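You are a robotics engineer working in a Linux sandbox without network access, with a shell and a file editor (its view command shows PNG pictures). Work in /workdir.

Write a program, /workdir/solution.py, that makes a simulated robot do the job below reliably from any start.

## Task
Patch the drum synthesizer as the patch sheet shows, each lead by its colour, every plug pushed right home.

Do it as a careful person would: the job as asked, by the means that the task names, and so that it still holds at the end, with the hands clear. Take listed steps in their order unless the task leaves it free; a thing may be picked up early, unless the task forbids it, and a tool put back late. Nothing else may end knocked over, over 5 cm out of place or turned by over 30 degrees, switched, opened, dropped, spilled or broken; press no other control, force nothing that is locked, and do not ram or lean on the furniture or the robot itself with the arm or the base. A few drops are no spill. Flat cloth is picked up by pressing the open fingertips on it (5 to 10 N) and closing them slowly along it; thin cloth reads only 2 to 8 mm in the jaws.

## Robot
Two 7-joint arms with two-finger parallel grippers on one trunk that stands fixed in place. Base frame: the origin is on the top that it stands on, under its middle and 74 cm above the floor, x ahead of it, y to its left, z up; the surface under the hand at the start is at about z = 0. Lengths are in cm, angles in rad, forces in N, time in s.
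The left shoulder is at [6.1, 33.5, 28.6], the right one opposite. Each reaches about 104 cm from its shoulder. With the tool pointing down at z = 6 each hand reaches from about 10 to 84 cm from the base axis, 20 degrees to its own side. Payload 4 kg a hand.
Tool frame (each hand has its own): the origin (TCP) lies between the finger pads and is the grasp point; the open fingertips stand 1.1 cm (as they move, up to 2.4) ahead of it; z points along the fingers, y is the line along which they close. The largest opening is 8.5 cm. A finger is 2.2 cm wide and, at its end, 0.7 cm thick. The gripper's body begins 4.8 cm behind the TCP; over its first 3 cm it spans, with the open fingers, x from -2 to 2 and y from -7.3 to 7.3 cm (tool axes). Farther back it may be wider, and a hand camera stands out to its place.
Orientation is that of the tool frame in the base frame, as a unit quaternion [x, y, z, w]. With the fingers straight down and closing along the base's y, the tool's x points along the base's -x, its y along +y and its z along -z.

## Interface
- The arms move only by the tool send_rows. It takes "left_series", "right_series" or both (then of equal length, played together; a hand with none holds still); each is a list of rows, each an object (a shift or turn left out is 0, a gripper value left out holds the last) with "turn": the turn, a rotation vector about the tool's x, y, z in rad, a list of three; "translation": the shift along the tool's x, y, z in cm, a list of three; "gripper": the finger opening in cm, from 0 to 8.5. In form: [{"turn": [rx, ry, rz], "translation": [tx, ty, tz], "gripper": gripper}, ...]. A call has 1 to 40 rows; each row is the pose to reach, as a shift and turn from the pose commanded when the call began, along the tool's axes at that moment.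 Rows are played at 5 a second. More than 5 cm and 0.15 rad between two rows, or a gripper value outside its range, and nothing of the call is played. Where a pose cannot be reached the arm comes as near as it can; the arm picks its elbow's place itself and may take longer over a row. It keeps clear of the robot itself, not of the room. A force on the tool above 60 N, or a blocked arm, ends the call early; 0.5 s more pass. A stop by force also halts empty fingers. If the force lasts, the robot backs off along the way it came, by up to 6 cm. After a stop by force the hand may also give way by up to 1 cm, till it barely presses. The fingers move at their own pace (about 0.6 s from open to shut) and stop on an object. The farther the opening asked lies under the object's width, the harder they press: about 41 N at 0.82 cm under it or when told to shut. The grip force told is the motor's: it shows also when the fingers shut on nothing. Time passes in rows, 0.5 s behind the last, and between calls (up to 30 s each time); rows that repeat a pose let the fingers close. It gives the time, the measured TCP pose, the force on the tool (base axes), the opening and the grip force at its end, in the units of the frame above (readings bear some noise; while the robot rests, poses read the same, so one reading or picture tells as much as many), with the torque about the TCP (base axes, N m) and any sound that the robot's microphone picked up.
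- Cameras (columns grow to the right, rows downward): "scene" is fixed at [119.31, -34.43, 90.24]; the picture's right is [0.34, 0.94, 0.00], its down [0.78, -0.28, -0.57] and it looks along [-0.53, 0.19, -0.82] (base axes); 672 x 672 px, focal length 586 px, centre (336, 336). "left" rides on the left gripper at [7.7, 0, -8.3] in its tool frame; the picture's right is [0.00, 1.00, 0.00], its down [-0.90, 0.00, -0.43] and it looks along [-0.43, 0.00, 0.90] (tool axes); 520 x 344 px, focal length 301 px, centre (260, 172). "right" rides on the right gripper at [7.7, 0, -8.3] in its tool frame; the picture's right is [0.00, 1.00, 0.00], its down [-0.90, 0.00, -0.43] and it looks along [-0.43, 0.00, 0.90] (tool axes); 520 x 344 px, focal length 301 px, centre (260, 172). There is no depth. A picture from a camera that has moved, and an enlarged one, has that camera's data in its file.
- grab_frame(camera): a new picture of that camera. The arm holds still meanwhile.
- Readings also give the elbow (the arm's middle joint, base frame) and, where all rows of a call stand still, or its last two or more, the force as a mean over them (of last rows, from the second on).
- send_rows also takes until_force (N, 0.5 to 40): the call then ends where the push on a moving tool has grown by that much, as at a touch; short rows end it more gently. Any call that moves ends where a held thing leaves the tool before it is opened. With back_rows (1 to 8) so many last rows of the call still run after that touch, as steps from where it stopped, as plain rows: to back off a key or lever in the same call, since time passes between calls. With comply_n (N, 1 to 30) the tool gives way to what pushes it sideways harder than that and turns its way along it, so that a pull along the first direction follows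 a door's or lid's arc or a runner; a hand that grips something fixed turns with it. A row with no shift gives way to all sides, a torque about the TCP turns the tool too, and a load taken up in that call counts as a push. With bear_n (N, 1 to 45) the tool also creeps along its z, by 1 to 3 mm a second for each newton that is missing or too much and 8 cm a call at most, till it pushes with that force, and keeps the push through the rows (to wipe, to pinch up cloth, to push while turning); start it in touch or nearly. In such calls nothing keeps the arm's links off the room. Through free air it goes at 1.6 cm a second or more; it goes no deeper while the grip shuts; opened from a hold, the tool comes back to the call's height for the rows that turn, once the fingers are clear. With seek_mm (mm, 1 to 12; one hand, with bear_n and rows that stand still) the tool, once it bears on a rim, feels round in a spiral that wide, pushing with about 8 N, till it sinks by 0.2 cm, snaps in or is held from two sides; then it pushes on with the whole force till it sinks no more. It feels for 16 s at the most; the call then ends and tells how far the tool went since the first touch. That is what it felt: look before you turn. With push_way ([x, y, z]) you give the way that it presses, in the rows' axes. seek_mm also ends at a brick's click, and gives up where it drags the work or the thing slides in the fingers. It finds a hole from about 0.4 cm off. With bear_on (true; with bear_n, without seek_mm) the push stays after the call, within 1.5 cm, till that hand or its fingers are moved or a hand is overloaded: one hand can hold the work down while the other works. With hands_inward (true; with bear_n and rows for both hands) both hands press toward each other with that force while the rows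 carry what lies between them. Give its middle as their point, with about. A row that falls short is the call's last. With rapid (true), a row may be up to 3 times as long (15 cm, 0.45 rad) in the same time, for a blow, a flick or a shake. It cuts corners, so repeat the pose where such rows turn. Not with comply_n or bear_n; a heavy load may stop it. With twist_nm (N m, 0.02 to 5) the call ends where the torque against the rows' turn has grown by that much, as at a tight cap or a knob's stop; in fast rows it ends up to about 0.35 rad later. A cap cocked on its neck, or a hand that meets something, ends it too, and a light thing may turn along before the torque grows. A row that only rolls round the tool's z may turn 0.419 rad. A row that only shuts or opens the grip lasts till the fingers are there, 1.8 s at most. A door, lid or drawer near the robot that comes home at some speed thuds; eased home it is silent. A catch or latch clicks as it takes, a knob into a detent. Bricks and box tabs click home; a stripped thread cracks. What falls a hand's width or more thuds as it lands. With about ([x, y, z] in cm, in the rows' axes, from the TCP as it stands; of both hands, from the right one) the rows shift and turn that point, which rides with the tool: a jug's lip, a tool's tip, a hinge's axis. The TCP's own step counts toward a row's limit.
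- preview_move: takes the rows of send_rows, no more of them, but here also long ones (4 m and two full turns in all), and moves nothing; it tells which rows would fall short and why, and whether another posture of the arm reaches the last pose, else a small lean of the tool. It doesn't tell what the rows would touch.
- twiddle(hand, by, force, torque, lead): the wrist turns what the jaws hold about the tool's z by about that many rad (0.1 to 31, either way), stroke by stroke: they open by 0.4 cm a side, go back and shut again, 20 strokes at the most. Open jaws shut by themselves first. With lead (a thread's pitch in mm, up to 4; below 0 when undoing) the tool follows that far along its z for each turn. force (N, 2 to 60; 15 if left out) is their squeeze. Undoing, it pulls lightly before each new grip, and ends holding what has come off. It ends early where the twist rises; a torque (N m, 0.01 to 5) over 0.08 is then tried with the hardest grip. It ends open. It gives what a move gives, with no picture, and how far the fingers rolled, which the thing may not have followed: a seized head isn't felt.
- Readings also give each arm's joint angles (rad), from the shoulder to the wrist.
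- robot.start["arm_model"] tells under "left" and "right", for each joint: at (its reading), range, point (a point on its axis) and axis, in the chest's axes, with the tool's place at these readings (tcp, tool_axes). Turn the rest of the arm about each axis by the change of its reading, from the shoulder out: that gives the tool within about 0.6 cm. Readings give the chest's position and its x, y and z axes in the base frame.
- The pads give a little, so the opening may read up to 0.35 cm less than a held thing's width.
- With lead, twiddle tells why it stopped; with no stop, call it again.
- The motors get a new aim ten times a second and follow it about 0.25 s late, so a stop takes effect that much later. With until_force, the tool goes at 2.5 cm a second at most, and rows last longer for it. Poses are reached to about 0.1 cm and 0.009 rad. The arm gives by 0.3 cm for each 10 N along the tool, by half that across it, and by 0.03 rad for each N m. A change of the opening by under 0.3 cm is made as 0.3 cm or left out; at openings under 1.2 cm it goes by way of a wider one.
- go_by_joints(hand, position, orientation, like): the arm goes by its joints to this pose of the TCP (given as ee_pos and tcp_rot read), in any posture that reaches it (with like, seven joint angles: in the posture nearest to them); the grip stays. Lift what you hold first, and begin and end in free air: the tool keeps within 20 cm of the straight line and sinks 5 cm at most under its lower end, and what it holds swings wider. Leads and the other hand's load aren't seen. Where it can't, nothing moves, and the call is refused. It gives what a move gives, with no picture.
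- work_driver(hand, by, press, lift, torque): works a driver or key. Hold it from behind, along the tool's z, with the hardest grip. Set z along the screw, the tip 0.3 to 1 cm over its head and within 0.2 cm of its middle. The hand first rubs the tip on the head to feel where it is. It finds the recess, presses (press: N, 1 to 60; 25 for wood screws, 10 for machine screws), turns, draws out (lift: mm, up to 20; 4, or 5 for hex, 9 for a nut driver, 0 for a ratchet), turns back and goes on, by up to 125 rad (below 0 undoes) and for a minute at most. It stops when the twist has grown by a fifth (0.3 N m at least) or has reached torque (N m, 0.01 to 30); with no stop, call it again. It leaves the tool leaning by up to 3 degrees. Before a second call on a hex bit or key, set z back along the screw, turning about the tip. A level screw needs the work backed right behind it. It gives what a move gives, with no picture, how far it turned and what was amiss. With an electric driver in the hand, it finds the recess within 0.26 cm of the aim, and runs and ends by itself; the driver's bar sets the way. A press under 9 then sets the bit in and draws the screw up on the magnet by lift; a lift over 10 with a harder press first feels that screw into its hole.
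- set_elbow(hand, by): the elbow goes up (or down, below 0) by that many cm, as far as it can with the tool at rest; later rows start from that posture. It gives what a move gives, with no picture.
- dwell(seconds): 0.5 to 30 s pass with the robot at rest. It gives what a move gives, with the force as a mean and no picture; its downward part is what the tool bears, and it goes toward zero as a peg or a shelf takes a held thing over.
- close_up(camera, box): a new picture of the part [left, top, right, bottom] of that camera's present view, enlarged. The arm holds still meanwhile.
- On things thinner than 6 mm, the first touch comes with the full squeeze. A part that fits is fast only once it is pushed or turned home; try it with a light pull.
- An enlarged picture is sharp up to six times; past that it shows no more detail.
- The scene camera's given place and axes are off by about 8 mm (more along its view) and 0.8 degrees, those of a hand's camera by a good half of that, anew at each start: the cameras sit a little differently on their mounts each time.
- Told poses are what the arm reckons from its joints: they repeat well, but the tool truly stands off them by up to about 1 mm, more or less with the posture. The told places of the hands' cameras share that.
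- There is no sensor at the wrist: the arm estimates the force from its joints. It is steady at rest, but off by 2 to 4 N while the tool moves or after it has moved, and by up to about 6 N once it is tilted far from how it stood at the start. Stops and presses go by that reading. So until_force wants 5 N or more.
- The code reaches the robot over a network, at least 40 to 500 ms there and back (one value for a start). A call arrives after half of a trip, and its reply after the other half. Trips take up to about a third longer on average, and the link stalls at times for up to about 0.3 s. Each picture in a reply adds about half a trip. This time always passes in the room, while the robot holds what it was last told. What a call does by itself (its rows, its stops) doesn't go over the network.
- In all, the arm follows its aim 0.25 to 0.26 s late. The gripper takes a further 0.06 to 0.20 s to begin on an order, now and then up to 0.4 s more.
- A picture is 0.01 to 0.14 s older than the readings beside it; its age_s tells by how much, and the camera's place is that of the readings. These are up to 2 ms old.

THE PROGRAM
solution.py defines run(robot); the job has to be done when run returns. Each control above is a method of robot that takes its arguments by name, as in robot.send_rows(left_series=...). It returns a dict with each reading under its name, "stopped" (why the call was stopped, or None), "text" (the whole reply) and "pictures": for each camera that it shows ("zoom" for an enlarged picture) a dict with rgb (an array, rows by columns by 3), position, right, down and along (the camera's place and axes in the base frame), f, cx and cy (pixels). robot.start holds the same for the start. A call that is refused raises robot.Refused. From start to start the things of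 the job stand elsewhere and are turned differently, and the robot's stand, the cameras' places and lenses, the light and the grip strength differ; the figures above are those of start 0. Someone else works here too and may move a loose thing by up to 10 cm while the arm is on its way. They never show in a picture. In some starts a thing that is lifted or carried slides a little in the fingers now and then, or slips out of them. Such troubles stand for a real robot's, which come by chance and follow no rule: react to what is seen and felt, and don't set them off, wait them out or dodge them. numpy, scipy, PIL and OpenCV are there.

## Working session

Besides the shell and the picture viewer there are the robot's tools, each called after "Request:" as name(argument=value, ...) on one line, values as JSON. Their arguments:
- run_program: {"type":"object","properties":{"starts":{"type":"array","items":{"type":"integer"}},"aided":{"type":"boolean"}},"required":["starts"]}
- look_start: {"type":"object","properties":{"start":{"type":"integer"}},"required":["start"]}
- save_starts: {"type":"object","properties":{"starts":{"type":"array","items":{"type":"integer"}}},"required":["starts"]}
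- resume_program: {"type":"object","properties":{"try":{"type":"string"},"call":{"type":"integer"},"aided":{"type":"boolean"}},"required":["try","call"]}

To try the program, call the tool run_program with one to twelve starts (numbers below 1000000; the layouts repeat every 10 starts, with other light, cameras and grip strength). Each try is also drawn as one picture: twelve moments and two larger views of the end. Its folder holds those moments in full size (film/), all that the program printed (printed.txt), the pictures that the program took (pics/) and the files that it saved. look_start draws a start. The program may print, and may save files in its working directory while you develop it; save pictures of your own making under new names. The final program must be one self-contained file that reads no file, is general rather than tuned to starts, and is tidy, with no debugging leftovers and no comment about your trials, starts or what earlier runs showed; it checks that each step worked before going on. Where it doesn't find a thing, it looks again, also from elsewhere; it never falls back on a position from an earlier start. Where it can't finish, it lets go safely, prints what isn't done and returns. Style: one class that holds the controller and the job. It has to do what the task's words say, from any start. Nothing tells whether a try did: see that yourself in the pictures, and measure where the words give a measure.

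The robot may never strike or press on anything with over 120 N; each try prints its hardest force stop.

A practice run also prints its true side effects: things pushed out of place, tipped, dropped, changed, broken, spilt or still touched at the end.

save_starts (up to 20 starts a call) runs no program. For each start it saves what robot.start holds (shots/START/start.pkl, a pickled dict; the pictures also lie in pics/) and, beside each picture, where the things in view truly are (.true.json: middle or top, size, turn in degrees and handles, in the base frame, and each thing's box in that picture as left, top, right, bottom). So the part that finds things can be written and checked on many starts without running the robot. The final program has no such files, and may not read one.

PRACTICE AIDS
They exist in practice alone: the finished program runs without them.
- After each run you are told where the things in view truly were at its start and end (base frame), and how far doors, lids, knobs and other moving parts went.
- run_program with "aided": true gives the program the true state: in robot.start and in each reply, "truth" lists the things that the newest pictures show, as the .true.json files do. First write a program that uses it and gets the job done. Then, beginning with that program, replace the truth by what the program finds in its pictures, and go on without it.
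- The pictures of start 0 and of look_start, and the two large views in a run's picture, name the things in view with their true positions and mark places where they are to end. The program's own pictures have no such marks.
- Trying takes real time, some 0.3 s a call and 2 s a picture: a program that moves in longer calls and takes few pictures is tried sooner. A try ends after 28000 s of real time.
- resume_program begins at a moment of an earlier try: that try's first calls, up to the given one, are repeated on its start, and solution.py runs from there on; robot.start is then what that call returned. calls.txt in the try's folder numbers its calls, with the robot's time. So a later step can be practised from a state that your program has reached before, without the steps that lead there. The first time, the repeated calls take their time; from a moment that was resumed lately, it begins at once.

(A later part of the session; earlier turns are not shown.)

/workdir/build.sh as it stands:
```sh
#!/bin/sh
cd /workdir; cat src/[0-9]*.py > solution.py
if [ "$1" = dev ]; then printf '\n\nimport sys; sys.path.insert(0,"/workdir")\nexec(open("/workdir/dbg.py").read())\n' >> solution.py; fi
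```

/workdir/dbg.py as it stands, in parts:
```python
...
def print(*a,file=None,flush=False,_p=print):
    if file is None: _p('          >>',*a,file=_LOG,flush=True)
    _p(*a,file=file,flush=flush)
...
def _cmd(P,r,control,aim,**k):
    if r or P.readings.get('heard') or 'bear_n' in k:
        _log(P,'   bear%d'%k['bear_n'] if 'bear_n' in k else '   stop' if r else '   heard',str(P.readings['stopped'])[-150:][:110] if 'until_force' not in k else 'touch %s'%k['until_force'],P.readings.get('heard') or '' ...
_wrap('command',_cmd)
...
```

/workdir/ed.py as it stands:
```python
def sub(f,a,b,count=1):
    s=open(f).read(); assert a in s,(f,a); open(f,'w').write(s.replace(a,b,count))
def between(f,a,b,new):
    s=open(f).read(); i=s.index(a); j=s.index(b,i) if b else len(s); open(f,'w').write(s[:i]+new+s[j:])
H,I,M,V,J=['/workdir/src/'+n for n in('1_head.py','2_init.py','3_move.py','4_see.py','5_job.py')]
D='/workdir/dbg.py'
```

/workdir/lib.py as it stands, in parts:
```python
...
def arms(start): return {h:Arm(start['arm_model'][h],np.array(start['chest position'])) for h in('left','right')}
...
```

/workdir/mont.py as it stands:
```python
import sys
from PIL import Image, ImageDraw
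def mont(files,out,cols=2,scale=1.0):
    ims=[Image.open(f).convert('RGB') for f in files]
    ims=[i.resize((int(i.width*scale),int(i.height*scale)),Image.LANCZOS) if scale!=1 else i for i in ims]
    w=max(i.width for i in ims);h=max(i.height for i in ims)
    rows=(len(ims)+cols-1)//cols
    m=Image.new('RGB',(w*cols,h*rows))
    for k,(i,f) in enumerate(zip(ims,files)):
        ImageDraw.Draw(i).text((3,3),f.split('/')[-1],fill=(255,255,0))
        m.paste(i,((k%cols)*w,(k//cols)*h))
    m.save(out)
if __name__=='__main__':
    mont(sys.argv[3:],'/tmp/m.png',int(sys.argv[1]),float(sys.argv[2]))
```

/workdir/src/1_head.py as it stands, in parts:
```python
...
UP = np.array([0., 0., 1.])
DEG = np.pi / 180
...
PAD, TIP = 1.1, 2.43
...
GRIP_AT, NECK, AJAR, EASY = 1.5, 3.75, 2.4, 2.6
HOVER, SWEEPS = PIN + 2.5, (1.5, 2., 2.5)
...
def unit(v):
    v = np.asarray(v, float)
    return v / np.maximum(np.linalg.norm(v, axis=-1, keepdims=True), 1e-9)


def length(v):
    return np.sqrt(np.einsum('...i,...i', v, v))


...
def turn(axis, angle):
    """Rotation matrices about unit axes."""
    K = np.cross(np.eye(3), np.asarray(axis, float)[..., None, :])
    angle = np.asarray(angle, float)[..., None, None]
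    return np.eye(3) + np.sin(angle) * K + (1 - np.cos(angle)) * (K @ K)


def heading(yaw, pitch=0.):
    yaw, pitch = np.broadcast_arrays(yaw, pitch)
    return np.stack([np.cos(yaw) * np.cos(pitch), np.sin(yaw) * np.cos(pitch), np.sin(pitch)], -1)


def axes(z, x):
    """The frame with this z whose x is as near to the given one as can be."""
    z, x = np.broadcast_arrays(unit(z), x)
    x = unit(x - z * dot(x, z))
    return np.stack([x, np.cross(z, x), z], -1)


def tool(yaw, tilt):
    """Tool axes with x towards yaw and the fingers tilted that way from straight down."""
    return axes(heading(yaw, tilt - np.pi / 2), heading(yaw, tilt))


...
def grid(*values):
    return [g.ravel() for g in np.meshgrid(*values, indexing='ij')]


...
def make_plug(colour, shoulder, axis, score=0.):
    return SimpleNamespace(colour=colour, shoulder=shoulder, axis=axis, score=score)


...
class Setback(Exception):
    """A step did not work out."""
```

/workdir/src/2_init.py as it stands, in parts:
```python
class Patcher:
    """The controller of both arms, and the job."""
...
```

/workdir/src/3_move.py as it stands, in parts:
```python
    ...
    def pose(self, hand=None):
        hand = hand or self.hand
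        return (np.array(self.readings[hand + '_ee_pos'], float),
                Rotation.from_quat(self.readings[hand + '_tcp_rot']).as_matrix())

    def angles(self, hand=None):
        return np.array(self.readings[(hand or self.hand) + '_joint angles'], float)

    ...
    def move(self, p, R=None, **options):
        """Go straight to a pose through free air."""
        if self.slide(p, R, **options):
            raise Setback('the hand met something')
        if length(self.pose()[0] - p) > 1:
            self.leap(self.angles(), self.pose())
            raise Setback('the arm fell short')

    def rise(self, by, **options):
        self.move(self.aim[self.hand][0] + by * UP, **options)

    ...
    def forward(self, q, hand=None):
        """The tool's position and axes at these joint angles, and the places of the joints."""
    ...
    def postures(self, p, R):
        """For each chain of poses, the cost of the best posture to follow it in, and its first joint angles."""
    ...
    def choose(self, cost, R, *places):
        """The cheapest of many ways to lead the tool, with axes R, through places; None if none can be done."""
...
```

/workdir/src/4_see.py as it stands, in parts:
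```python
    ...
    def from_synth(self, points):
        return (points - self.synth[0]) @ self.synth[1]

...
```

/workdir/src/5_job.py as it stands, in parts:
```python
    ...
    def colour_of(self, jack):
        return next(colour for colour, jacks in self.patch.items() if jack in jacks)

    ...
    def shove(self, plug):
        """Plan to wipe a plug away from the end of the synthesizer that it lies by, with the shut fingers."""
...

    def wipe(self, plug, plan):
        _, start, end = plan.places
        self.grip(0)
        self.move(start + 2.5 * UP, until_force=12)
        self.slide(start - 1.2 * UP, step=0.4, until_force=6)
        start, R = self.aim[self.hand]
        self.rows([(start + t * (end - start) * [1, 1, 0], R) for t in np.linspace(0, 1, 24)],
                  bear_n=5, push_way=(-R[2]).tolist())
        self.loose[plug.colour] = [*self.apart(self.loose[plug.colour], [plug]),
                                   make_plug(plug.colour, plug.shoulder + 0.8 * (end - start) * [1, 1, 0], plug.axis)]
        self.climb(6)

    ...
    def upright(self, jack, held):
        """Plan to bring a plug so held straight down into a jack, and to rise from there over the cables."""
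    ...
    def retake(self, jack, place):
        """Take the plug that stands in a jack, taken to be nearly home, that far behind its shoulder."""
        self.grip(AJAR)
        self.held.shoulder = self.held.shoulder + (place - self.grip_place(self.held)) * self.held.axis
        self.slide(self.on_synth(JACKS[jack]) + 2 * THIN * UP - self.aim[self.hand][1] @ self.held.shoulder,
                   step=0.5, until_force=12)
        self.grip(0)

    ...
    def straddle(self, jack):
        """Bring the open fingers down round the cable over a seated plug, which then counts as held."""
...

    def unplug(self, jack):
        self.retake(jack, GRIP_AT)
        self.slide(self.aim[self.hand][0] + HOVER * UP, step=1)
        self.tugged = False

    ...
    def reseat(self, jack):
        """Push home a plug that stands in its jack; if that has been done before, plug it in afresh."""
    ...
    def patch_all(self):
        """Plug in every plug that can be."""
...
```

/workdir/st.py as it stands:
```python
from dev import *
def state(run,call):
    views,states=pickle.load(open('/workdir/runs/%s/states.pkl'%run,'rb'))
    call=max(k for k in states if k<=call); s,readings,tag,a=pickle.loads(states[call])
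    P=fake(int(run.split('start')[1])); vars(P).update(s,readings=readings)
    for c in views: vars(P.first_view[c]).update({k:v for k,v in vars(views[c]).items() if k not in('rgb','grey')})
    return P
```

```bash
cd /workdir; cut -c1-190 runs/025_start52/log.txt; echo; cut -c1-190 runs/026_start58/log.txt
```

```text
  64    94 ===== red 1  [-21.5  -0.4  -6. ]@249,0 s0.98
  64    94    route vias 1
  69   102 examine [-21.4  -0.4  -6. ]@250,-6 s1.07 off 0.2 cable 8 
  69   102 grasp right cost 3.0 tilt 6 skew -3 roll -16 open 2.4 at 1 q [-0.2  1.  -0.   0.4 -0.3  1.8  0.5]
  77   118   held b85 s2.89 B[-1.08  2.43] y0.00 sc0.38 w1.36 | exp b78 s1.50 B[0.6  2.43] 
  79   123   held b80 s3.28 B[-1.4   2.43] y-0.00 sc0.41 w1.36 | exp b85 s2.89 B[-1.08  2.43] 
          >> The red lead: the plug has to be taken anew.
  80   125 lay_down
  82   134 letgo [-27.  10.  -3.] 275
  88   143 ===== red 1  [-29.4   7.7  -6. ]@207,0 s0.81
  92   149 examine [-29.1   7.7  -6. ]@209,0 s1.12 off 0.3 cable 6 
  92   149 grasp right cost 0.6 tilt 37 skew 8 roll 0 open 2.7 at 1 q [ 0.3  0.7  0.8  1.7 -1.3  0.5  1.1]
  92   149    route vias 1
 101   164   held b50 s1.12 B[0.2  2.43] y-0.00 sc0.52 w1.36 | exp b53 s1.50 B[0.01 2.43] 
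 103   169   held b50 s1.18 B[0.11 2.43] y-0.00 sc0.54 w1.36 | exp b50 s1.12 B[0.2  2.43] 
 103   169 stand_up
 113   186   held b18 s1.40 B[-0.05  2.43] y0.00 sc0.54 w1.33 | exp b24 s1.18 B[0.11 2.43] 
 113   186 insert 13 yaw 332 cost 0.7
 117   193   held b20 s1.50 B[-0.15  2.43] y0.00 sc0.52 w1.33 | exp b18 s1.40 B[-0.05  2.43] 
 119   197    stop touch 6  tip -1.18  [ 6.6 -3.7  5.6] w1.33
 120   200    bear20 None  tip -2.03 z? [ 6.5 -3.7  4.7] w1.33
 121   202    bear28 None  tip -2.84 z? [ 6.5 -3.7  3.9] w1.33
 122   204    bear36 None snap tip -3.88 z? [ 6.6 -3.7  2.8] w1.33
 123   205    bear36 None  tip -3.90 z? [ 6.6 -3.7  2.8] w1.33
 124   207    bear2 None  tip -3.88 z? [ 6.6 -3.7  2.8] w1.33
 124   207 letgo [ 7. -4.  3.] 332

  65   104 ===== red 1  [-20.6  -2.   -6. ]@256,0 s0.98
  65   104 hoist
  65   104 insert 0 yaw 345 cost 0.1
  71   117    heard None pop tip 2.92  [-12.4   3.    9.6] w1.37
          >> The red lead: the lead cannot be lifted clear.
  73   124 lay_down
  76   136 letgo [-28.   4.  -4.] 297
  87   141 ===== green 0 free [ 31.5 -12.1  -4.9]@270,0 s1.00 [ 35.7 -12.1  -4.9]@271,0 s1.00
  87   141    route vias 1
  92   153 examine [ 31.5 -11.7  -4.9]@270,1 s1.11 off 0.4 cable 10 
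  92   153 grasp right cost 0.2 tilt 31 skew 8 roll 0 open 2.7 at 2 q [ 1.2  0.6  0.4  1.9 -1.2  0.3  1.1]
 100   164   held b59 s1.45 B[0.25 2.43] y-0.00 sc0.52 w1.37 | exp b60 s1.50 B[0.24 2.43] 
 102   169   held b60 s1.60 B[0.08 2.43] y-0.00 sc0.53 w1.32 | exp b59 s1.45 B[0.25 2.43] 
 102   169 stand_up
 111   186   held b26 s1.62 B[-0.04  2.43] y-0.00 sc0.50 w1.32 | exp b26 s1.60 B[0.08 2.43] 
 111   186 insert 15 yaw 345 cost 0.4
 115   194 TRACK moved [-0.2 -0.1  0. ] -0.8
 116   194   held b29 s1.72 B[-0.14  2.43] y-0.00 sc0.51 w1.32 | exp b26 s1.62 B[-0.04  2.43] 
 118   198    stop touch 6  tip -0.12  [14.6 -3.6  6.7] w1.32
 119   203    bear15 stopped in row 3 (right hand): it sank and bears again, or is held from two sides; the commanded pose is now t  tip -2.22 z? [14.5 -3.4  4.6] w1.32
 120   205    bear20 None snap tip -3.04 z? [14.4 -3.5  3.7] w1.32
 121   207    bear32 None  tip -3.06 z? [14.5 -3.5  3.7] w1.32
 122   209    bear2 None  tip -3.05 z? [14.4 -3.4  3.7] w1.32
 122   209 letgo [14. -3.  4.] 346
 127   218 ===== green 1  [ 37.3 -11.5  -4.9]@323,0 s1.00
 127   218    route vias 1
 132   224 examine [ 37.4 -11.1  -4.7]@323,3 s1.11 off 0.5 cable 4 
 132   224 grasp right cost 0.2 tilt 33 skew 0 roll 0 open 2.4 at 2 q [ 0.5  0.8 -0.4  1.6 -0.5  0.5  1.4]
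 140   235   held b59 s1.39 B[0.29 2.43] y-0.00 sc0.50 w1.37 | exp b60 s1.50 B[0.24 2.43] 
 142   240   held b58 s1.54 B[0.13 2.43] y-0.00 sc0.50 w1.37 | exp b59 s1.39 B[0.29 2.43] 
 142   240 stand_up
 152   259   held b18 s1.57 B[-0.1   2.43] y-0.00 sc0.49 w1.32 | exp b26 s1.54 B[0.13 2.43] 
 152   259 insert 5 yaw 181 cost 0.8
 156   267   held b17 s1.58 B[-0.14  2.43] y-0.00 sc0.50 w1.32 | exp b18 s1.57 B[-0.1   2.43] 
 158   272    stop touch 6  tip -1.20  [4.8 3.3 5.7] w1.32
 159   275    bear20 None  tip -2.04 z? [4.8 3.2 4.8] w1.32
 160   277    bear28 None snap tip -3.04 z? [4.8 3.2 3.8] w1.32
 161   279    bear32 None  tip -3.06 z? [4.8 3.2 3.8] w1.32
 162   281    bear2 None  tip -3.03 z? [4.8 3.2 3.8] w1.32
 162   281 letgo [5. 3. 4.] 181
```

```bash
cd /workdir && cat > t39.py <<'E'
from st import *
for r,c,jack in (('024_start58',62,0),('024_start53',555,1),('024_start53',555,10),('024_start59',300,0),('024_start59',300,13),('024_start51',300,0),('024_start51',300,5)):
    P=state(r,c); colour=P.colour_of(jack); axis=heading(0,65*DEG); held=make_plug(colour,TIP*UP+GRIP_AT*axis,axis)
    plan=P.upright(jack,held); start,turned=plan.places[1]+(HOVER+14)*UP,plan.R
    P.readings=dict(P.readings); P.readings[P.hand+'_joint angles']=plan.q
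    landing=P.mat[0]+19*P.mat[1][:,0]
    print(r,jack,P.hand,start.round(0),landing.round(0),'far',length(start-P.arms[P.hand].shoulder).round(),length(landing-P.arms[P.hand].shoulder).round())
    top, swing = grid(np.arange(45, 86, 5), np.arange(30, 111, 20) * DEG)
    R = turn(unit(np.cross(start - P.arms[P.hand].shoulder, UP)), swing) @ turned
    over = [place * [1, 1, 0] + z[:, None] * UP for place, z in ((start, top), (landing, top), (landing, 0 * top + 38))]
    for name,ch in (('top',over[:1]),('top,land',over[:2]),('all',over)):
        ex=P.postures(np.stack(ch,1),R[:,None])[0]
        print('  ',name,{int(s/DEG+.5):int(top[np.isfinite(ex)&(swing==s)].max(initial=0)) for s in np.unique(swing)})
    print('   z',R[:5,:,2].round(1).tolist())
E
timeout 500 python3 t39.py
```

```text
Traceback (most recent call last):
  File "/workdir/t39.py", line 1, in <module>
    from st import *
  File "/workdir/st.py", line 1, in <module>
    from dev import *
  File "/workdir/dev.py", line 3, in <module>
    import solution as S
  File "/workdir/solution.py", line 1591, in <module>
    exec(open("/workdir/dbg.py").read())
    ~~~~^^^^^^^^^^^^^^^^^^^^^^^^^^^^^^^^
  File "<string>", line 89, in <module>
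  File "<string>", line 2, in <module>
IndexError: list index out of range
```

```bash
cd /workdir && cat > dbg_opts.py <<'E'
import os
_ST=int((os.getcwd()+'start0').split('start')[1].split('_')[0])
_LIMIT,_TMAX,_FINAL={52:2,58:2,53:99}.get(_ST,99),2600,False
_RESUME='024_start%d'%_ST,{52:61,58:62,53:555}.get(_ST)
def _then(P,colour):
    P.setbacks[colour]={52:0,58:2,53:2}[_ST]
    P.patch_all()
E
timeout 500 python3 t39.py
```

```text
024_start58 0 right [ 65. -25.  30.] [35. 10.  1.] far 60.0 59.0
   top {30: 60, 50: 70, 70: 80, 90: 85, 110: 85}
   top,land {30: 45, 50: 0, 70: 0, 90: 0, 110: 0}
   all {30: 45, 50: 0, 70: 0, 90: 0, 110: 0}
   z [[0.6, -0.3, -0.8], [0.8, -0.3, -0.5], [0.9, -0.3, -0.3], [1.0, -0.3, 0.1], [0.9, -0.3, 0.4]]
024_start53 1 right [ 65. -35.  30.] [38.  0.  1.] far 59.0 54.0
   top {30: 70, 50: 80, 70: 85, 90: 85, 110: 85}
   top,land {30: 70, 50: 75, 70: 0, 90: 0, 110: 70}
   all {30: 70, 50: 0, 70: 0, 90: 0, 110: 0}
   z [[0.7, 0.3, -0.6], [0.9, 0.3, -0.4], [1.0, 0.3, -0.0], [0.9, 0.3, 0.3], [0.8, 0.3, 0.6]]
024_start53 10 right [ 67. -27.  30.] [38.  0.  1.] far 62.0 54.0
   top {30: 70, 50: 80, 70: 85, 90: 85, 110: 85}
   top,land {30: 70, 50: 80, 70: 80, 90: 65, 110: 85}
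   all {30: 70, 50: 75, 70: 0, 90: 0, 110: 0}
   z [[0.7, 0.3, -0.6], [0.9, 0.4, -0.3], [0.9, 0.4, -0.0], [0.9, 0.4, 0.3], [0.7, 0.3, 0.6]]
024_start59 0 left [74. 25. 30.] [27. 28.  1.] far 69.0 35.0
   top {30: 60, 50: 75, 70: 85, 90: 85, 110: 85}
   top,land {30: 60, 50: 0, 70: 0, 90: 0, 110: 85}
   all {30: 55, 50: 0, 70: 0, 90: 0, 110: 0}
   z [[0.6, -0.4, -0.7], [0.8, -0.4, -0.4], [0.9, -0.4, -0.1], [0.9, -0.4, 0.3], [0.7, -0.4, 0.5]]
024_start59 13 left [55. 32. 30.] [27. 28.  1.] far 49.0 35.0
   top {30: 65, 50: 75, 70: 85, 90: 85, 110: 85}
   top,land {30: 65, 50: 0, 70: 0, 90: 0, 110: 0}
   all {30: 55, 50: 0, 70: 0, 90: 0, 110: 0}
   z [[0.5, -0.4, -0.8], [0.7, -0.4, -0.6], [0.8, -0.4, -0.3], [0.9, -0.4, 0.0], [0.8, -0.4, 0.3]]
024_start51 0 left [74. 24. 30.] [27. 27.  1.] far 69.0 35.0
   top {30: 65, 50: 75, 70: 85, 90: 85, 110: 85}
   top,land {30: 65, 50: 0, 70: 0, 90: 0, 110: 0}
   all {30: 60, 50: 0, 70: 0, 90: 0, 110: 0}
   z [[0.7, -0.4, -0.6], [0.9, -0.4, -0.3], [0.9, -0.4, 0.0], [0.9, -0.4, 0.3], [0.7, -0.4, 0.6]]
024_start51 5 left [55. 23. 30.] [27. 27.  1.] far 50.0 35.0
   top {30: 75, 50: 85, 70: 85, 90: 85, 110: 85}
   top,land {30: 0, 50: 0, 70: 0, 90: 0, 110: 0}
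   all {30: 0, 50: 0, 70: 0, 90: 0, 110: 0}
   z [[0.8, -0.1, -0.6], [1.0, -0.1, -0.3], [1.0, -0.1, 0.1], [0.9, -0.1, 0.4], [0.7, -0.1, 0.7]]
```

```bash
cd /workdir && python3 - <<'E'
from ed import *
between(J,"    def hoist(self, jack):","    def reseat(",'''    def aloft(self, places, cost):
        """Go by the joints to one of these places in free air, with the tool turned any way."""
        k, yaw, tilt, roll = grid(np.arange(len(places)), np.arange(0, 360, 40) * DEG, np.arange(-60, 91, 30) * DEG,
                                  np.arange(-60, 61, 30) * DEG)
        R = turn(heading(yaw), roll) @ tool(yaw, tilt)
        plan = self.choose(cost[k] + R[:, 2, 2] - 0.3 * (R * self.pose()[1]).sum((1, 2)), R, places[k])
        if not plan:
            raise Setback('it is out of reach')
        self.jump(plan.q, (plan.places[0], plan.R))

    def hoist(self, jack):
        """Draw out a seated plug and lift its lead by it, to let the other plug down on the free part of the mat."""
        self.straddle(jack)
        self.unplug(jack)
        self.rise(14, until_force=10)
        start, turned = self.aim[self.hand]
        top, swing = grid(np.arange(60, 81, 5), np.arange(30, 91, 15) * DEG)
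        R = turn(unit(np.cross(start - self.arms[self.hand].shoulder, UP)), swing) @ turned
        plan = self.choose(swing - 0.2 * top, R, start * [1, 1, 0] + top[:, None] * UP)
        if not plan:
            raise Setback('the lead cannot be lifted clear')
        self.loose[self.held.colour] = []
        self.move(plan.places[0], plan.R, until_force=12)
        landing, top = (self.mat[0] + 17 * self.mat[1][:, 0]) * [1, 1, 0], np.arange(65, 81, 5)
        self.aloft(landing + top[:, None] * UP, -0.2 * top)
        self.aloft(landing[None] + 36 * UP, np.zeros(1))

''')
E
./build.sh dev; cat > t39.py <<'E'
from st import *
import time
for r,c,jack in (('024_start58',62,0),('024_start53',555,1),('024_start53',555,10),('024_start59',300,0),('024_start59',300,13),('024_start51',300,0),('024_start51',300,5)):
    P=state(r,c); colour=P.colour_of(jack); axis=heading(0,65*DEG); held=make_plug(colour,TIP*UP+GRIP_AT*axis,axis)
    plan=P.upright(jack,held); start,turned=plan.places[1]+(HOVER+14)*UP,plan.R
    P.readings=dict(P.readings)
    def at(q):
        P.readings[P.hand+'_joint angles']=q; p,R,_=P.forward(q); P.readings[P.hand+'_ee_pos']=p; P.readings[P.hand+'_tcp_rot']=Rotation.from_matrix(axes(R[:,2],R[:,0])).as_quat()
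    def jump(q,pose):
        path=P.forward(np.linspace(P.angles(),q,5))[0]
        print('   jump',q.round(1),'z',pose[1][:,2].round(1),P.from_synth(path).round(0).tolist()); at(q)
    P.jump=jump; at(plan.q); t=time.time()
    top, swing = grid(np.arange(60, 81, 5), np.arange(30, 91, 15) * DEG)
    R = turn(unit(np.cross(start - P.arms[P.hand].shoulder, UP)), swing) @ turned
    p2 = P.choose(swing - 0.2 * top, R, start * [1, 1, 0] + top[:, None] * UP)
    print(r,jack,P.hand,plan.q.round(1),p2.q.round(1),top[p2.index],swing[p2.index]/DEG); at(p2.q)
    landing, top = (P.mat[0] + 17 * P.mat[1][:, 0]) * [1, 1, 0], np.arange(65, 81, 5)
    P.aloft(landing + top[:, None] * UP, -0.2 * top)
    P.aloft(landing[None] + 36 * UP, np.zeros(1)); print('   cpu %.1f'%(time.time()-t))
E
timeout 500 python3 t39.py
```

```text
024_start58 0 right [ 0.3  0.8 -0.   1.1  0.4  1.4  1.4] [ 0.5  0.2 -0.   0.9  1.   1.1  1. ] 80 75.0
   jump [ 1.3  0.1 -0.   0.6  0.6  1.4  1.4] z [ 0.7  0.5 -0.4] [[-13.0, 3.0, 73.0], [-2.0, -1.0, 73.0], [9.0, -3.0, 73.0], [21.0, -3.0, 73.0], [32.0, -0.0, 73.0]]
   jump [1.1 0.2 0.  1.6 0.4 0.9 0.8] z [ 0.4  0.2 -0.9] [[32.0, -0.0, 73.0], [34.0, -4.0, 63.0], [34.0, -5.0, 52.0], [33.0, -4.0, 40.0], [32.0, -0.0, 29.0]]
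   cpu 0.1
024_start53 1 right [-0.2  0.6  0.   1.4 -0.4  1.  -1.9] [-0.3  0.1  0.   0.9 -0.8  0.9 -1.8] 80 59.99999999999999
   jump [-0.4 -0.1 -0.9  0.8 -0.3  1.3 -2.4] z [ 0.6  0.6 -0.4] [[-10.0, 4.0, 73.0], [1.0, 1.0, 74.0], [12.0, -1.0, 75.0], [22.0, -2.0, 74.0], [32.0, -0.0, 73.0]]
   jump [-0.1  0.3 -0.7  1.5 -0.3  1.2 -1.9] z [-0.1  0.5 -0.9] [[32.0, -0.0, 73.0], [29.0, -4.0, 63.0], [28.0, -5.0, 51.0], [29.0, -4.0, 40.0], [32.0, -0.0, 29.0]]
   cpu 0.0
024_start53 10 right [-0.1  0.6  0.   1.4 -0.4  0.9 -2.1] [-0.2  0.1  0.   0.9 -0.7  0.8 -1.9] 80 59.99999999999999
   jump [ 0.7 -0.1  0.   0.8 -0.   1.3 -2.5] z [ 0.6  0.6 -0.4] [[-6.0, -2.0, 73.0], [6.0, -6.0, 73.0], [17.0, -6.0, 73.0], [26.0, -4.0, 73.0], [32.0, -0.0, 73.0]]
   jump [ 0.8  0.4 -0.   1.2  0.   1.5 -2.1] z [ 0. -0. -1.] [[32.0, -0.0, 73.0], [32.0, -4.0, 61.0], [32.0, -6.0, 49.0], [32.0, -4.0, 38.0], [32.0, -0.0, 29.0]]
   cpu 0.0
024_start59 0 left [-0.1  0.8  0.   0.9 -0.4  1.2 -1.9] [-0.1  0.4  0.   0.4 -0.7  1.1 -1.8] 80 59.99999999999999
   jump [ 0.5 -0.4  0.6  0.9 -0.6  1.7 -2. ] z [ 0.6 -0.6 -0.4] [[-13.0, 2.0, 73.0], [-2.0, 7.0, 75.0], [10.0, 7.0, 76.0], [21.0, 5.0, 76.0], [32.0, -0.0, 73.0]]
   jump [-0.5 -0.3 -0.   2.1 -0.5  1.4 -1.5] z [ 0.2 -0.4 -0.9] [[32.0, -0.0, 73.0], [28.0, 1.0, 64.0], [26.0, 0.0, 52.0], [28.0, -0.0, 41.0], [32.0, -0.0, 29.0]]
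   cpu 0.1
024_start59 13 left [-0.2  0.6 -0.   1.4 -0.4  1.3 -1.2] [-0.5  0.2  0.   0.5 -0.8  1.6 -1.3] 80 59.99999999999999
   jump [ 0.4 -0.4  0.6  0.9 -0.6  1.7 -1.3] z [ 0.7 -0.6 -0.4] [[6.0, -4.0, 73.0], [12.0, 1.0, 74.0], [19.0, 3.0, 74.0], [26.0, 3.0, 74.0], [32.0, -0.0, 73.0]]
   jump [ 0.2 -0.2 -0.   1.8 -0.   1.5 -1.6] z [ 0.  0. -1.] [[32.0, -0.0, 73.0], [27.0, 2.0, 62.0], [26.0, 3.0, 50.0], [28.0, 2.0, 39.0], [32.0, -0.0, 29.0]]
   cpu 0.1
024_start51 0 left [-0.4  0.9 -1.   1.1 -2.6 -1.1  0.4] [-0.1  0.3 -0.   0.7 -0.6  0.8 -2. ] 80 59.99999999999999
   jump [ 0.5 -0.4  0.6  0.9 -0.6  1.7 -2. ] z [ 0.6 -0.6 -0.4] [[-13.0, 3.0, 73.0], [-2.0, 6.0, 75.0], [10.0, 7.0, 76.0], [21.0, 4.0, 75.0], [32.0, -0.0, 73.0]]
   jump [-0.5 -0.3 -0.   2.1 -0.5  1.4 -1.5] z [ 0.2 -0.4 -0.9] [[32.0, -0.0, 73.0], [28.0, 0.0, 63.0], [27.0, 0.0, 52.0], [28.0, -0.0, 40.0], [32.0, -0.0, 29.0]]
   cpu 0.1
024_start51 5 left [-0.3  0.3 -0.7  1.9 -2.5 -0.7 -0.8] [ 1.2 -0.1  0.7  1.  -2.7 -1.1 -0.5] 80 45.0
   jump [ 0.7 -0.4 -0.3  1.  -2.3 -1.8 -1.2] z [ 0.9  0.1 -0.4] [[7.0, 3.0, 73.0], [12.0, 3.0, 73.0], [18.0, 2.0, 73.0], [25.0, 1.0, 73.0], [32.0, -0.0, 73.0]]
   jump [ 0.9 -0.4 -0.   2.1 -2.6 -1.3 -1.3] z [ 0.5  0.2 -0.9] [[32.0, -0.0, 73.0], [29.0, 2.0, 64.0], [27.0, 3.0, 53.0], [28.0, 2.0, 41.0], [32.0, -0.0, 29.0]]
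   cpu 0.1
```

Request:
resume_program(try="024_start58", call=62)

```text
start 58: the program ran to its end; ended at 272 s after 83 calls; force stops 0; side effects: none; picture: runs/027_start58/film.png
truly, at the start (base frame, cm): red jack lead middle [60.2, -45.6, 0.3]; red jack plug middle [72.2, -36.6, 0.7], turned 135.0 degrees; red jack plug middle [69.2, -33.6, 0.7], turned 135.0 degrees; blue jack lead middle [25.0, 13.7, 1.4]; blue jack plug middle [37.0, 22.7, 1.8], turned 135.0 degrees; blue jack plug middle [34.0, 25.7, 1.8], turned 135.0 degrees; yellow jack lead middle [39.1, -0.5, 1.4]; yellow jack plug middle [51.1, 8.5, 1.8], turned 135.0 degrees; yellow jack plug middle [48.2, 11.5, 1.8], turned 135.0 degrees; white jack lead middle [79.6, -49.3, 0.3]; white jack plug middle [89.3, -37.9, 0.7], turned 147.0 degrees; white jack plug middle [85.8, -35.6, 0.7], turned 147.0 degrees; orange jack lead middle [58.5, -58.7, 0.3]; orange jack plug middle [70.1, -49.2, 0.7], turned 137.0 degrees; orange jack plug middle [67.0, -46.3, 0.7], turned 137.0 degrees; green jack lead middle [32.1, 6.6, 1.4]
truly, at the end (base frame, cm): red jack lead middle [56.4, -20.7, 10.7]; red jack plug middle [56.5, -8.2, 7.5], turned -151.0 degrees; red jack plug middle [65.2, -26.3, 7.5], turned -120.0 degrees; blue jack lead middle [25.0, 13.7, 1.4]; blue jack plug middle [37.0, 22.7, 1.8], turned 135.0 degrees; blue jack plug middle [34.0, 25.7, 1.8], turned 135.0 degrees; yellow jack lead middle [39.1, -0.5, 1.4]; yellow jack plug middle [51.1, 8.5, 1.8], turned 135.0 degrees; yellow jack plug middle [48.2, 11.5, 1.8], turned 135.0 degrees; white jack lead middle [79.6, -49.3, 0.3]; white jack plug middle [89.3, -37.9, 0.7], turned 147.0 degrees;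 white jack plug middle [85.8, -35.6, 0.7], turned 147.0 degrees; orange jack lead middle [58.5, -58.7, 0.3]; orange jack plug middle [70.1, -49.2, 0.7], turned 137.0 degrees; orange jack plug middle [67.0, -46.3, 0.7], turned 137.0 degrees; green jack lead middle [32.1, 6.6, 1.4]
```

Request:
resume_program(try="024_start53", call=555)

```text
start 53: the program ran to its end; ended at 1336 s after 130 calls; force stops 0; side effects: none; picture: runs/028_start53/film.png
truly, at the start (base frame, cm): red jack lead middle [71.5, -46.5, 0.3]; red jack plug middle [84.8, -42.1, 0.7], turned 101.0 degrees; red jack plug middle [84.0, -37.9, 0.7], turned 101.0 degrees; blue jack lead middle [28.7, 4.0, 1.4]; blue jack plug middle [40.9, 12.9, 1.8], turned 134.0 degrees; blue jack plug middle [37.9, 15.9, 1.8], turned 134.0 degrees; yellow jack lead middle [42.7, -10.3, 1.4]; yellow jack plug middle [54.8, -1.4, 1.8], turned 134.0 degrees; yellow jack plug middle [51.9, 1.6, 1.8], turned 134.0 degrees; white jack lead middle [65.5, -73.0, 0.3]; white jack plug middle [78.1, -64.8, 0.7], turned 131.0 degrees; white jack plug middle [75.3, -61.6, 0.7], turned 131.0 degrees; orange jack lead middle [68.9, -62.7, 0.3]; orange jack plug middle [80.5, -52.8, 0.7], turned 145.0 degrees; orange jack plug middle [77.1, -50.4, 0.7], turned 145.0 degrees; green jack lead middle [35.7, -3.1, 1.4]
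truly, at the end (base frame, cm): red jack lead middle [69.7, -25.8, 9.2]; red jack plug middle [68.8, -36.3, 7.5], turned -156.0 degrees; red jack plug middle [60.1, -18.2, 7.5], turned -80.0 degrees; blue jack lead middle [74.1, -32.5, 12.9]; blue jack plug middle [68.1, -26.4, 7.5], turned 60.0 degrees; blue jack plug middle [66.1, -33.6, 7.5], turned 120.0 degrees; yellow jack lead middle [56.9, -28.4, 11.3]; yellow jack plug middle [63.5, -30.8, 7.5], turned -136.0 degrees; yellow jack plug middle [62.8, -20.9, 7.5], turned -153.0 degrees; white jack lead middle [60.4, -32.8, 9.8]; white jack plug middle [65.4, -23.6, 7.5], turned -167.0 degrees; white jack plug middle [60.8, -28.1, 7.5], turned 2.0 degrees; orange jack lead middle [65.6, -19.4, 8.1]; orange jack plug middle [57.5, -15.5, 7.5], turned 147.0 degrees; orange jack plug middle [58.2, -25.4, 7.5], turned -147.0 degrees; green jack lead middle [51.4, -22.6, 10.2]
The blue lead: the plug has to be taken anew.
The blue lead: the fingers did not close on the cable.
```

```bash
cd /workdir; cut -c1-170 runs/027_start58/log.txt | grep -v bear; echo; cut -c1-170 runs/028_start53/log.txt | grep -v bear
```

```text
  65   104 ===== red 1  [-20.6  -2.   -6. ]@255,0 s0.98
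  65   104 hoist
  65   104 insert 0 yaw 330 cost 0.5
  71   117    heard None pop tip 2.97  [-12.5   2.7   9.7] w1.32
  76   150   held b29 s2.15 B[-0.07  2.43] y-0.00 sc0.54 w1.32 | exp b25 s1.50 B[-0.    2.43] 
  76   150 stand_up
  78   150 TRACK moved [-0.22 -0.09  0.  ] -0.8
  85   165   held b28 s2.05 B[-0.12  2.43] y-0.00 sc0.57 w1.32 | exp b29 s2.15 B[-0.07  2.43] 
  85   165 insert 13 yaw 346 cost 0.5
  89   172   held b30 s2.15 B[-0.12  2.43] y0.00 sc0.52 w1.32 | exp b28 s2.05 B[-0.12  2.43] 
  91   177    stop touch 6  tip -1.11  [ 7.  -3.5  6.1] w1.32
  96   188 letgo [ 7. -3.  3.] 346
 101   196 ===== red 1  [31.6  1.8 -4.9]@1,0 s0.86
 101   196    route vias 1
 106   204 examine [30.9  2.  -4.7]@6,-12 s1.10 off 0.7 cable 4 
 106   204 grasp right cost 0.2 tilt 25 skew -8 roll 0 open 2.7 at 1 q [ 0.4  0.7 -0.4  1.6 -0.2  0.9  1.8]
 114   214   held b54 s1.52 B[-0.01  2.43] y0.00 sc0.50 w1.43 | exp b53 s1.50 B[0.01 2.43] 
 116   219   held b57 s1.53 B[-0.08  2.43] y0.00 sc0.46 w1.43 | exp b54 s1.52 B[-0.01  2.43] 
 116   219 stand_up
 126   239   held b14 s1.49 B[-0.27  2.43] y-0.00 sc0.55 w1.32 | exp b22 s1.53 B[-0.08  2.43] 
 126   239 insert 0 yaw 331 cost 0.6
 130   246   held b16 s1.60 B[-0.39  2.43] y-0.00 sc0.49 w1.32 | exp b14 s1.49 B[-0.27  2.43] 
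 132   251    stop touch 6  tip -1.19  [-12.5   2.6   5.6] w1.32
 136   259 letgo [-13.   3.   4.] 331

 558  1042 ===== blue 11  [-9.8  5.7  0.7]@99,0 s0.96
 558  1042 hoist
 558  1042 insert 10 yaw 136 cost 1.5
 566  1064    heard None pop tip 2.91  [-6.4 -2.6  9.6] w1.32
 571  1097   held b12 s2.51 B[0.07 2.43] y0.00 sc0.42 w1.32 | exp b25 s1.50 B[-0.    2.43] 
          >> The blue lead: the plug has to be taken anew.
 572  1098 lay_down
 574  1109 letgo [35. -4. -3.] 178
 580  1116 ===== blue 10 free [30.7 -4.8 -4.9]@212,0 s0.92 [27.9 -3.  -4.9]@243,0 s0.83
 584  1122 examine [30.5 -4.5 -4.9]@212,-4 s1.07 off 0.3 cable 3 
 584  1122 grasp right cost 0.4 tilt 26 skew 0 roll 0 open 2.4 at 2 q [ 1.   0.6 -0.   1.8  0.7  0.7 -1.8]
 592  1134   held b74 s1.67 B[-0.21  2.43] y0.00 sc0.46 w1.35 | exp b60 s1.50 B[0.24 2.43] 
 594  1140   held b73 s1.84 B[-0.38  2.43] y0.00 sc0.47 w1.35 | exp b74 s1.67 B[-0.21  2.43] 
 594  1140 stand_up
 595  1140    route vias 1
 608  1168   held b15 s1.62 B[-0.54  2.43] y0.00 sc0.48 w1.32 | exp b18 s1.84 B[-0.38  2.43] 
 608  1168 insert 10 yaw 331 cost 1.6
 613  1177   held b16 s1.85 B[-0.63  2.43] y-0.00 sc0.45 w1.32 | exp b15 s1.62 B[-0.54  2.43] 
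 619  1191 letgo [-5. -4.  4.] 331
 624  1202 ===== blue 11  [27.9 -3.  -4.9]@243,0 s0.83
 624  1202    route vias 1
 629  1213 examine [21.1 -1.5 -2.7]@321,-5 s0.99 off 7.3 cable 14 
 629  1213 grasp right cost 1.7 tilt 20 skew -50 roll 0 open 2.8 at 7 q [ 0.3  0.2  0.   1.7 -0.2  1.   0.6]
          >> The blue lead: the fingers did not close on the cable.
 643  1240 ===== blue 11  [21.1 -1.5 -2.7]@321,-5 s0.99
 648  1255 examine [21.  -1.  -3.5]@324,-38 s1.02 off 0.9 cable 14 
 648  1255 grasp right cost 0.6 tilt -8 skew 19 roll 6 open 3.1 at 2 q [0.6 0.3 0.  1.5 0.2 1.2 1.4]
 656  1273   held b61 s1.44 B[0.24 2.43] y-0.00 sc0.57 w1.32 | exp b60 s1.50 B[0.24 2.43] 
 658  1279   held b63 s1.30 B[0.44 2.43] y-0.00 sc0.57 w1.32 | exp b61 s1.44 B[0.24 2.43] 
 658  1279 stand_up
 671  1302   held b19 s1.60 B[-0.17  2.43] y0.00 sc0.48 w1.32 | exp b30 s1.30 B[0.44 2.43] 
 671  1302 insert 1 yaw 346 cost 2.1
 676  1311   held b22 s1.95 B[-0.39  2.43] y-0.00 sc0.52 w1.32 | exp b19 s1.60 B[-0.17  2.43] 
 681  1323 letgo [-8.  3.  4.] 346
 685  1335 END 12 cpu 8
```

View /workdir/runs/028_start53/film.png

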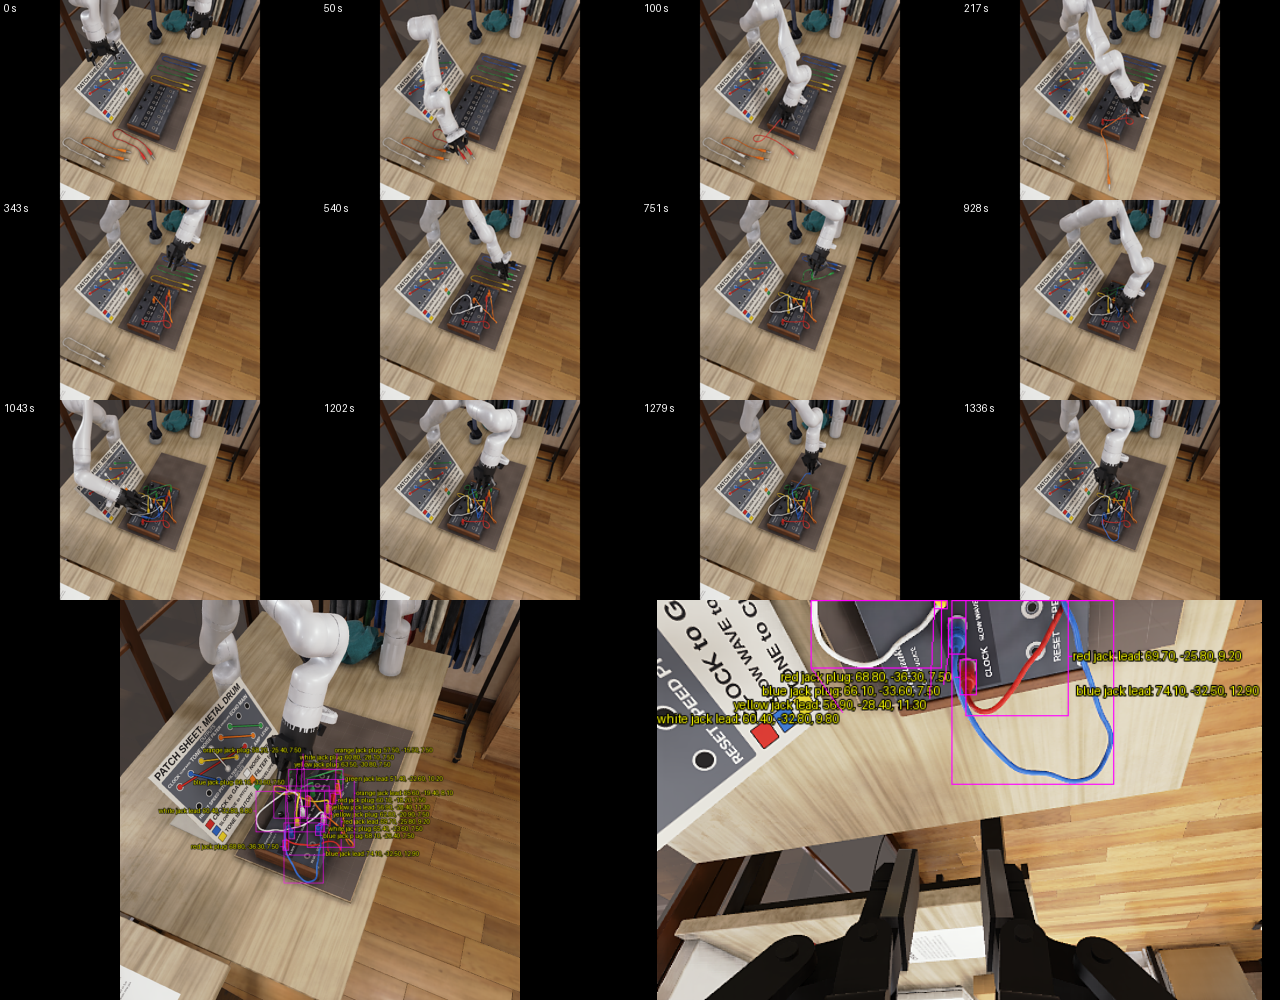

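```bash
cd /workdir && python3 - <<'E'
from ed import *
sub(J,"""    def unplug(self, jack):
        self.retake(jack, GRIP_AT)
""","""    def unplug(self, jack):
        \"\"\"Take the straddled plug low on its barrel and draw it out.\"\"\"
        self.retake(jack, GRIP_AT - 0.5)
""")
sub(J,"""    def wipe(self, plug, plan):
""","""    def wipe(self, plug, plan):
        \"\"\"From over a plug, feel down beside it with the shut fingers and draw them outward along the top.\"\"\"
""")
E
cat > dbg_opts.py <<'E'
import os
_ST=int((os.getcwd()+'start0').split('start')[1].split('_')[0])
_LIMIT,_TMAX,_FINAL=2,2600,False
_RESUME='024_start%d'%_ST,{52:61,58:62,53:555}.get(_ST)
def _then(P,colour):
    def once(plug):
        del P.way_to_take
        return P.shove(plug)
    P.way_to_take=once
    P.patch_all()
E
./build.sh dev
```

```text
(no output)
```

Request:
resume_program(try="024_start58", call=62)

```text
start 58: the program ran to its end; ended at 105 s after 3 calls; force stops 0; side effects: none; picture: runs/029_start58/film.png
truly, at the start (base frame, cm): red jack lead middle [60.2, -45.6, 0.3]; red jack plug middle [72.2, -36.6, 0.7], turned 135.0 degrees; red jack plug middle [69.2, -33.6, 0.7], turned 135.0 degrees; blue jack lead middle [25.0, 13.7, 1.4]; blue jack plug middle [37.0, 22.7, 1.8], turned 135.0 degrees; blue jack plug middle [34.0, 25.7, 1.8], turned 135.0 degrees; yellow jack lead middle [39.1, -0.5, 1.4]; yellow jack plug middle [51.1, 8.5, 1.8], turned 135.0 degrees; yellow jack plug middle [48.2, 11.5, 1.8], turned 135.0 degrees; white jack lead middle [79.6, -49.3, 0.3]; white jack plug middle [89.3, -37.9, 0.7], turned 147.0 degrees; white jack plug middle [85.8, -35.6, 0.7], turned 147.0 degrees; orange jack lead middle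 [58.5, -58.7, 0.3]; orange jack plug middle [70.1, -49.2, 0.7], turned 137.0 degrees; orange jack plug middle [67.0, -46.3, 0.7], turned 137.0 degrees; green jack lead middle [32.1, 6.6, 1.4]
truly, at the end (base frame, cm): red jack lead middle [61.4, -34.9, 8.2]; red jack plug middle [65.5, -26.1, 7.5], turned -165.0 degrees; red jack plug middle [73.6, -27.8, 0.7], turned -150.0 degrees; blue jack lead middle [25.0, 13.7, 1.4]; blue jack plug middle [37.0, 22.7, 1.8], turned 135.0 degrees; blue jack plug middle [34.0, 25.7, 1.8], turned 135.0 degrees; yellow jack lead middle [39.1, -0.5, 1.4]; yellow jack plug middle [51.1, 8.5, 1.8], turned 135.0 degrees; yellow jack plug middle [48.2, 11.5, 1.8], turned 135.0 degrees; white jack lead middle [79.6, -49.3, 0.3]; white jack plug middle [89.3, -37.9, 0.7], turned 147.0 degrees; white jack plug middle [85.8, -35.6, 0.7], turned 147.0 degrees; orange jack lead middle [58.5, -58.7, 0.3]; orange jack plug middle [70.1, -49.2, 0.7], turned 137.0 degrees; orange jack plug middle [67.0, -46.3, 0.7], turned 137.0 degrees; green jack lead middle [32.1, 6.6, 1.4]
CRASH
```

```bash
cd /workdir; cut -c1-170 runs/029_start58/log.txt | head -30
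```

```text
  65   104 ===== red 1  [-20.6  -2.   -6. ]@255,0 s0.98
Traceback (most recent call last):
  File "<string>", line 104, in run
  File "<string>", line 100, in _resume
  File "<string>", line 10, in _then
  File "solution.py", line 1569, in patch_all
    self.attempt(f'The {colour} lead', self.patch_plug, colour)
    ~~~~~~~~~~~~^^^^^^^^^^^^^^^^^^^^^^^^^^^^^^^^^^^^^^^^^^^^^^^
  File "solution.py", line 1530, in attempt
    step(*arguments)
    ~~~~^^^^^^^^^^^^
  File "<string>", line 21, in g
  File "<string>", line 20, in g
  File "<string>", line 33, in <lambda>
  File "<string>", line 31, in _save
AttributeError: Can't get local object '_then.<locals>.once'
          >> CRASH
```

```bash
cd /workdir && cat > dbg_opts.py <<'E'
import os
_ST=int((os.getcwd()+'start0').split('start')[1].split('_')[0])
_LIMIT,_TMAX,_FINAL=2,2600,False
_RESUME='024_start%d'%_ST,{52:61,58:62,53:555}.get(_ST)
def _then(P,colour):
    old=Patcher.way_to_take
    def once(P,plug):
        Patcher.way_to_take=old
        return P.shove(plug)
    Patcher.way_to_take=once
    P.patch_all()
E
```

```text
(no output)
```

Request:
resume_program(try="024_start58", call=62)

```text
start 58: the program ran to its end; ended at 134 s after 14 calls; force stops 0; side effects: none; picture: runs/030_start58/film.png
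truly, at the start (base frame, cm): red jack lead middle [60.2, -45.6, 0.3]; red jack plug middle [72.2, -36.6, 0.7], turned 135.0 degrees; red jack plug middle [69.2, -33.6, 0.7], turned 135.0 degrees; blue jack lead middle [25.0, 13.7, 1.4]; blue jack plug middle [37.0, 22.7, 1.8], turned 135.0 degrees; blue jack plug middle [34.0, 25.7, 1.8], turned 135.0 degrees; yellow jack lead middle [39.1, -0.5, 1.4]; yellow jack plug middle [51.1, 8.5, 1.8], turned 135.0 degrees; yellow jack plug middle [48.2, 11.5, 1.8], turned 135.0 degrees; white jack lead middle [79.6, -49.3, 0.3]; white jack plug middle [89.3, -37.9, 0.7], turned 147.0 degrees; white jack plug middle [85.8, -35.6, 0.7], turned 147.0 degrees; orange jack lead middle [58.5, -58.7, 0.3]; orange jack plug middle [70.1, -49.2, 0.7], turned 137.0 degrees; orange jack plug middle [67.0, -46.3, 0.7], turned 137.0 degrees; green jack lead middle [32.1, 6.6, 1.4]
truly, at the end (base frame, cm): red jack lead middle [62.0, -34.7, 7.4]; red jack plug middle [65.5, -26.1, 7.5], turned -165.0 degrees; red jack plug middle [75.5, -28.3, 0.7], turned 121.0 degrees; blue jack lead middle [25.0, 13.7, 1.4]; blue jack plug middle [37.0, 22.7, 1.8], turned 135.0 degrees; blue jack plug middle [34.0, 25.7, 1.8], turned 135.0 degrees; yellow jack lead middle [39.1, -0.5, 1.4]; yellow jack plug middle [51.1, 8.5, 1.8], turned 135.0 degrees; yellow jack plug middle [48.2, 11.5, 1.8], turned 135.0 degrees; white jack lead middle [79.6, -49.3, 0.3]; white jack plug middle [89.3, -37.9, 0.7], turned 147.0 degrees; white jack plug middle [85.8, -35.6, 0.7], turned 147.0 degrees; orange jack lead middle [58.5, -58.7, 0.3]; orange jack plug middle [70.1, -49.2, 0.7], turned 137.0 degrees; orange jack plug middle [67.0, -46.3, 0.7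], turned 137.0 degrees; green jack lead middle [32.1, 6.6, 1.4]
CRASH
```

```bash
cd /workdir; cut -c1-170 runs/030_start58/log.txt | head -30
```

```text
  65   104 ===== red 1  [-20.6  -2.   -6. ]@255,0 s0.98
  65   104    route vias 1
  70   112 examine [-20.5  -2.3  -6. ]@258,-8 s1.06 off 0.3 cable 15 
  70   112 grasp right cost 4.6 tilt 0 skew -48 roll -30 open 0.0 at 99 q [-0.2  0.8  0.   0.9 -0.5  1.4 -0. ]
  72   123 wipe
  75   128    stop touch 6    [-19.6   0.4  -2.9] w0.00
Traceback (most recent call last):
  File "<string>", line 104, in run
  File "<string>", line 100, in _resume
  File "<string>", line 11, in _then
  File "solution.py", line 1569, in patch_all
    self.attempt(f'The {colour} lead', self.patch_plug, colour)
    ~~~~~~~~~~~~^^^^^^^^^^^^^^^^^^^^^^^^^^^^^^^^^^^^^^^^^^^^^^^
  File "solution.py", line 1530, in attempt
    step(*arguments)
    ~~~~^^^^^^^^^^^^
  File "<string>", line 21, in g
  File "<string>", line 21, in g
  File "solution.py", line 1425, in patch_plug
    self.pick(colour)
    ~~~~~~~~~^^^^^^^^
  File "solution.py", line 1170, in pick
    self.wipe(plug, plan)
    ~~~~~~~~~^^^^^^^^^^^^
  File "<string>", line 21, in g
  File "solution.py", line 1185, in wipe
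    self.rows([(start + t * (end - start) * [1, 1, 0], R) for t in np.linspace(0, 1, 24)],
    ~~~~~~~~~^^^^^^^^^^^^^^^^^^^^^^^^^^^^^^^^^^^^^^^^^^^^^^^^^^^^^^^^^^^^^^^^^^^^^^^^^^^^^
```

```bash
cd /workdir && tail -n 12 runs/030_start58/log.txt | cut -c1-300
```

```text
    self.rows([(start + t * (end - start) * [1, 1, 0], R) for t in np.linspace(0, 1, 24)],
    ~~~~~~~~~^^^^^^^^^^^^^^^^^^^^^^^^^^^^^^^^^^^^^^^^^^^^^^^^^^^^^^^^^^^^^^^^^^^^^^^^^^^^^
              bear_n=5, push_way=(-R[2]).tolist())
              ^^^^^^^^^^^^^^^^^^^^^^^^^^^^^^^^^^^^
  File "solution.py", line 253, in rows
    return self.command(self.robot.send_rows, poses[-1], **{self.hand + '_series': series}, **options)
           ~~~~~~~~~~~~^^^^^^^^^^^^^^^^^^^^^^^^^^^^^^^^^^^^^^^^^^^^^^^^^^^^^^^^^^^^^^^^^^^^^^^^^^^^^^^
  File "<string>", line 22, in g
  File "<string>", line 41, in _cmd
  File "<string>", line 26, in _ztrue
AttributeError: 'NoneType' object has no attribute 'shoulder'
          >> CRASH
```

```bash
cd /workdir && sed -i "s/_ztrue(P) if 'bear_n' in k else ''/_ztrue(P) if 'bear_n' in k and P.held else ''/" dbg.py && ls runs/030_start58/pics | tail -8; ls runs/030_start58/film | tail -5; python3 mont.py 3 1 $(ls runs/030_start58/pics/*.png | tail -3)
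```

```text
082_scene.json
082_scene.png
083_zoom.json
083_zoom.png
086_zoom.json
086_zoom.png
089_zoom.json
089_zoom.png
07_123s.png
08_123s.png
09_134s.png
10_134s.png
11_134s.png
```

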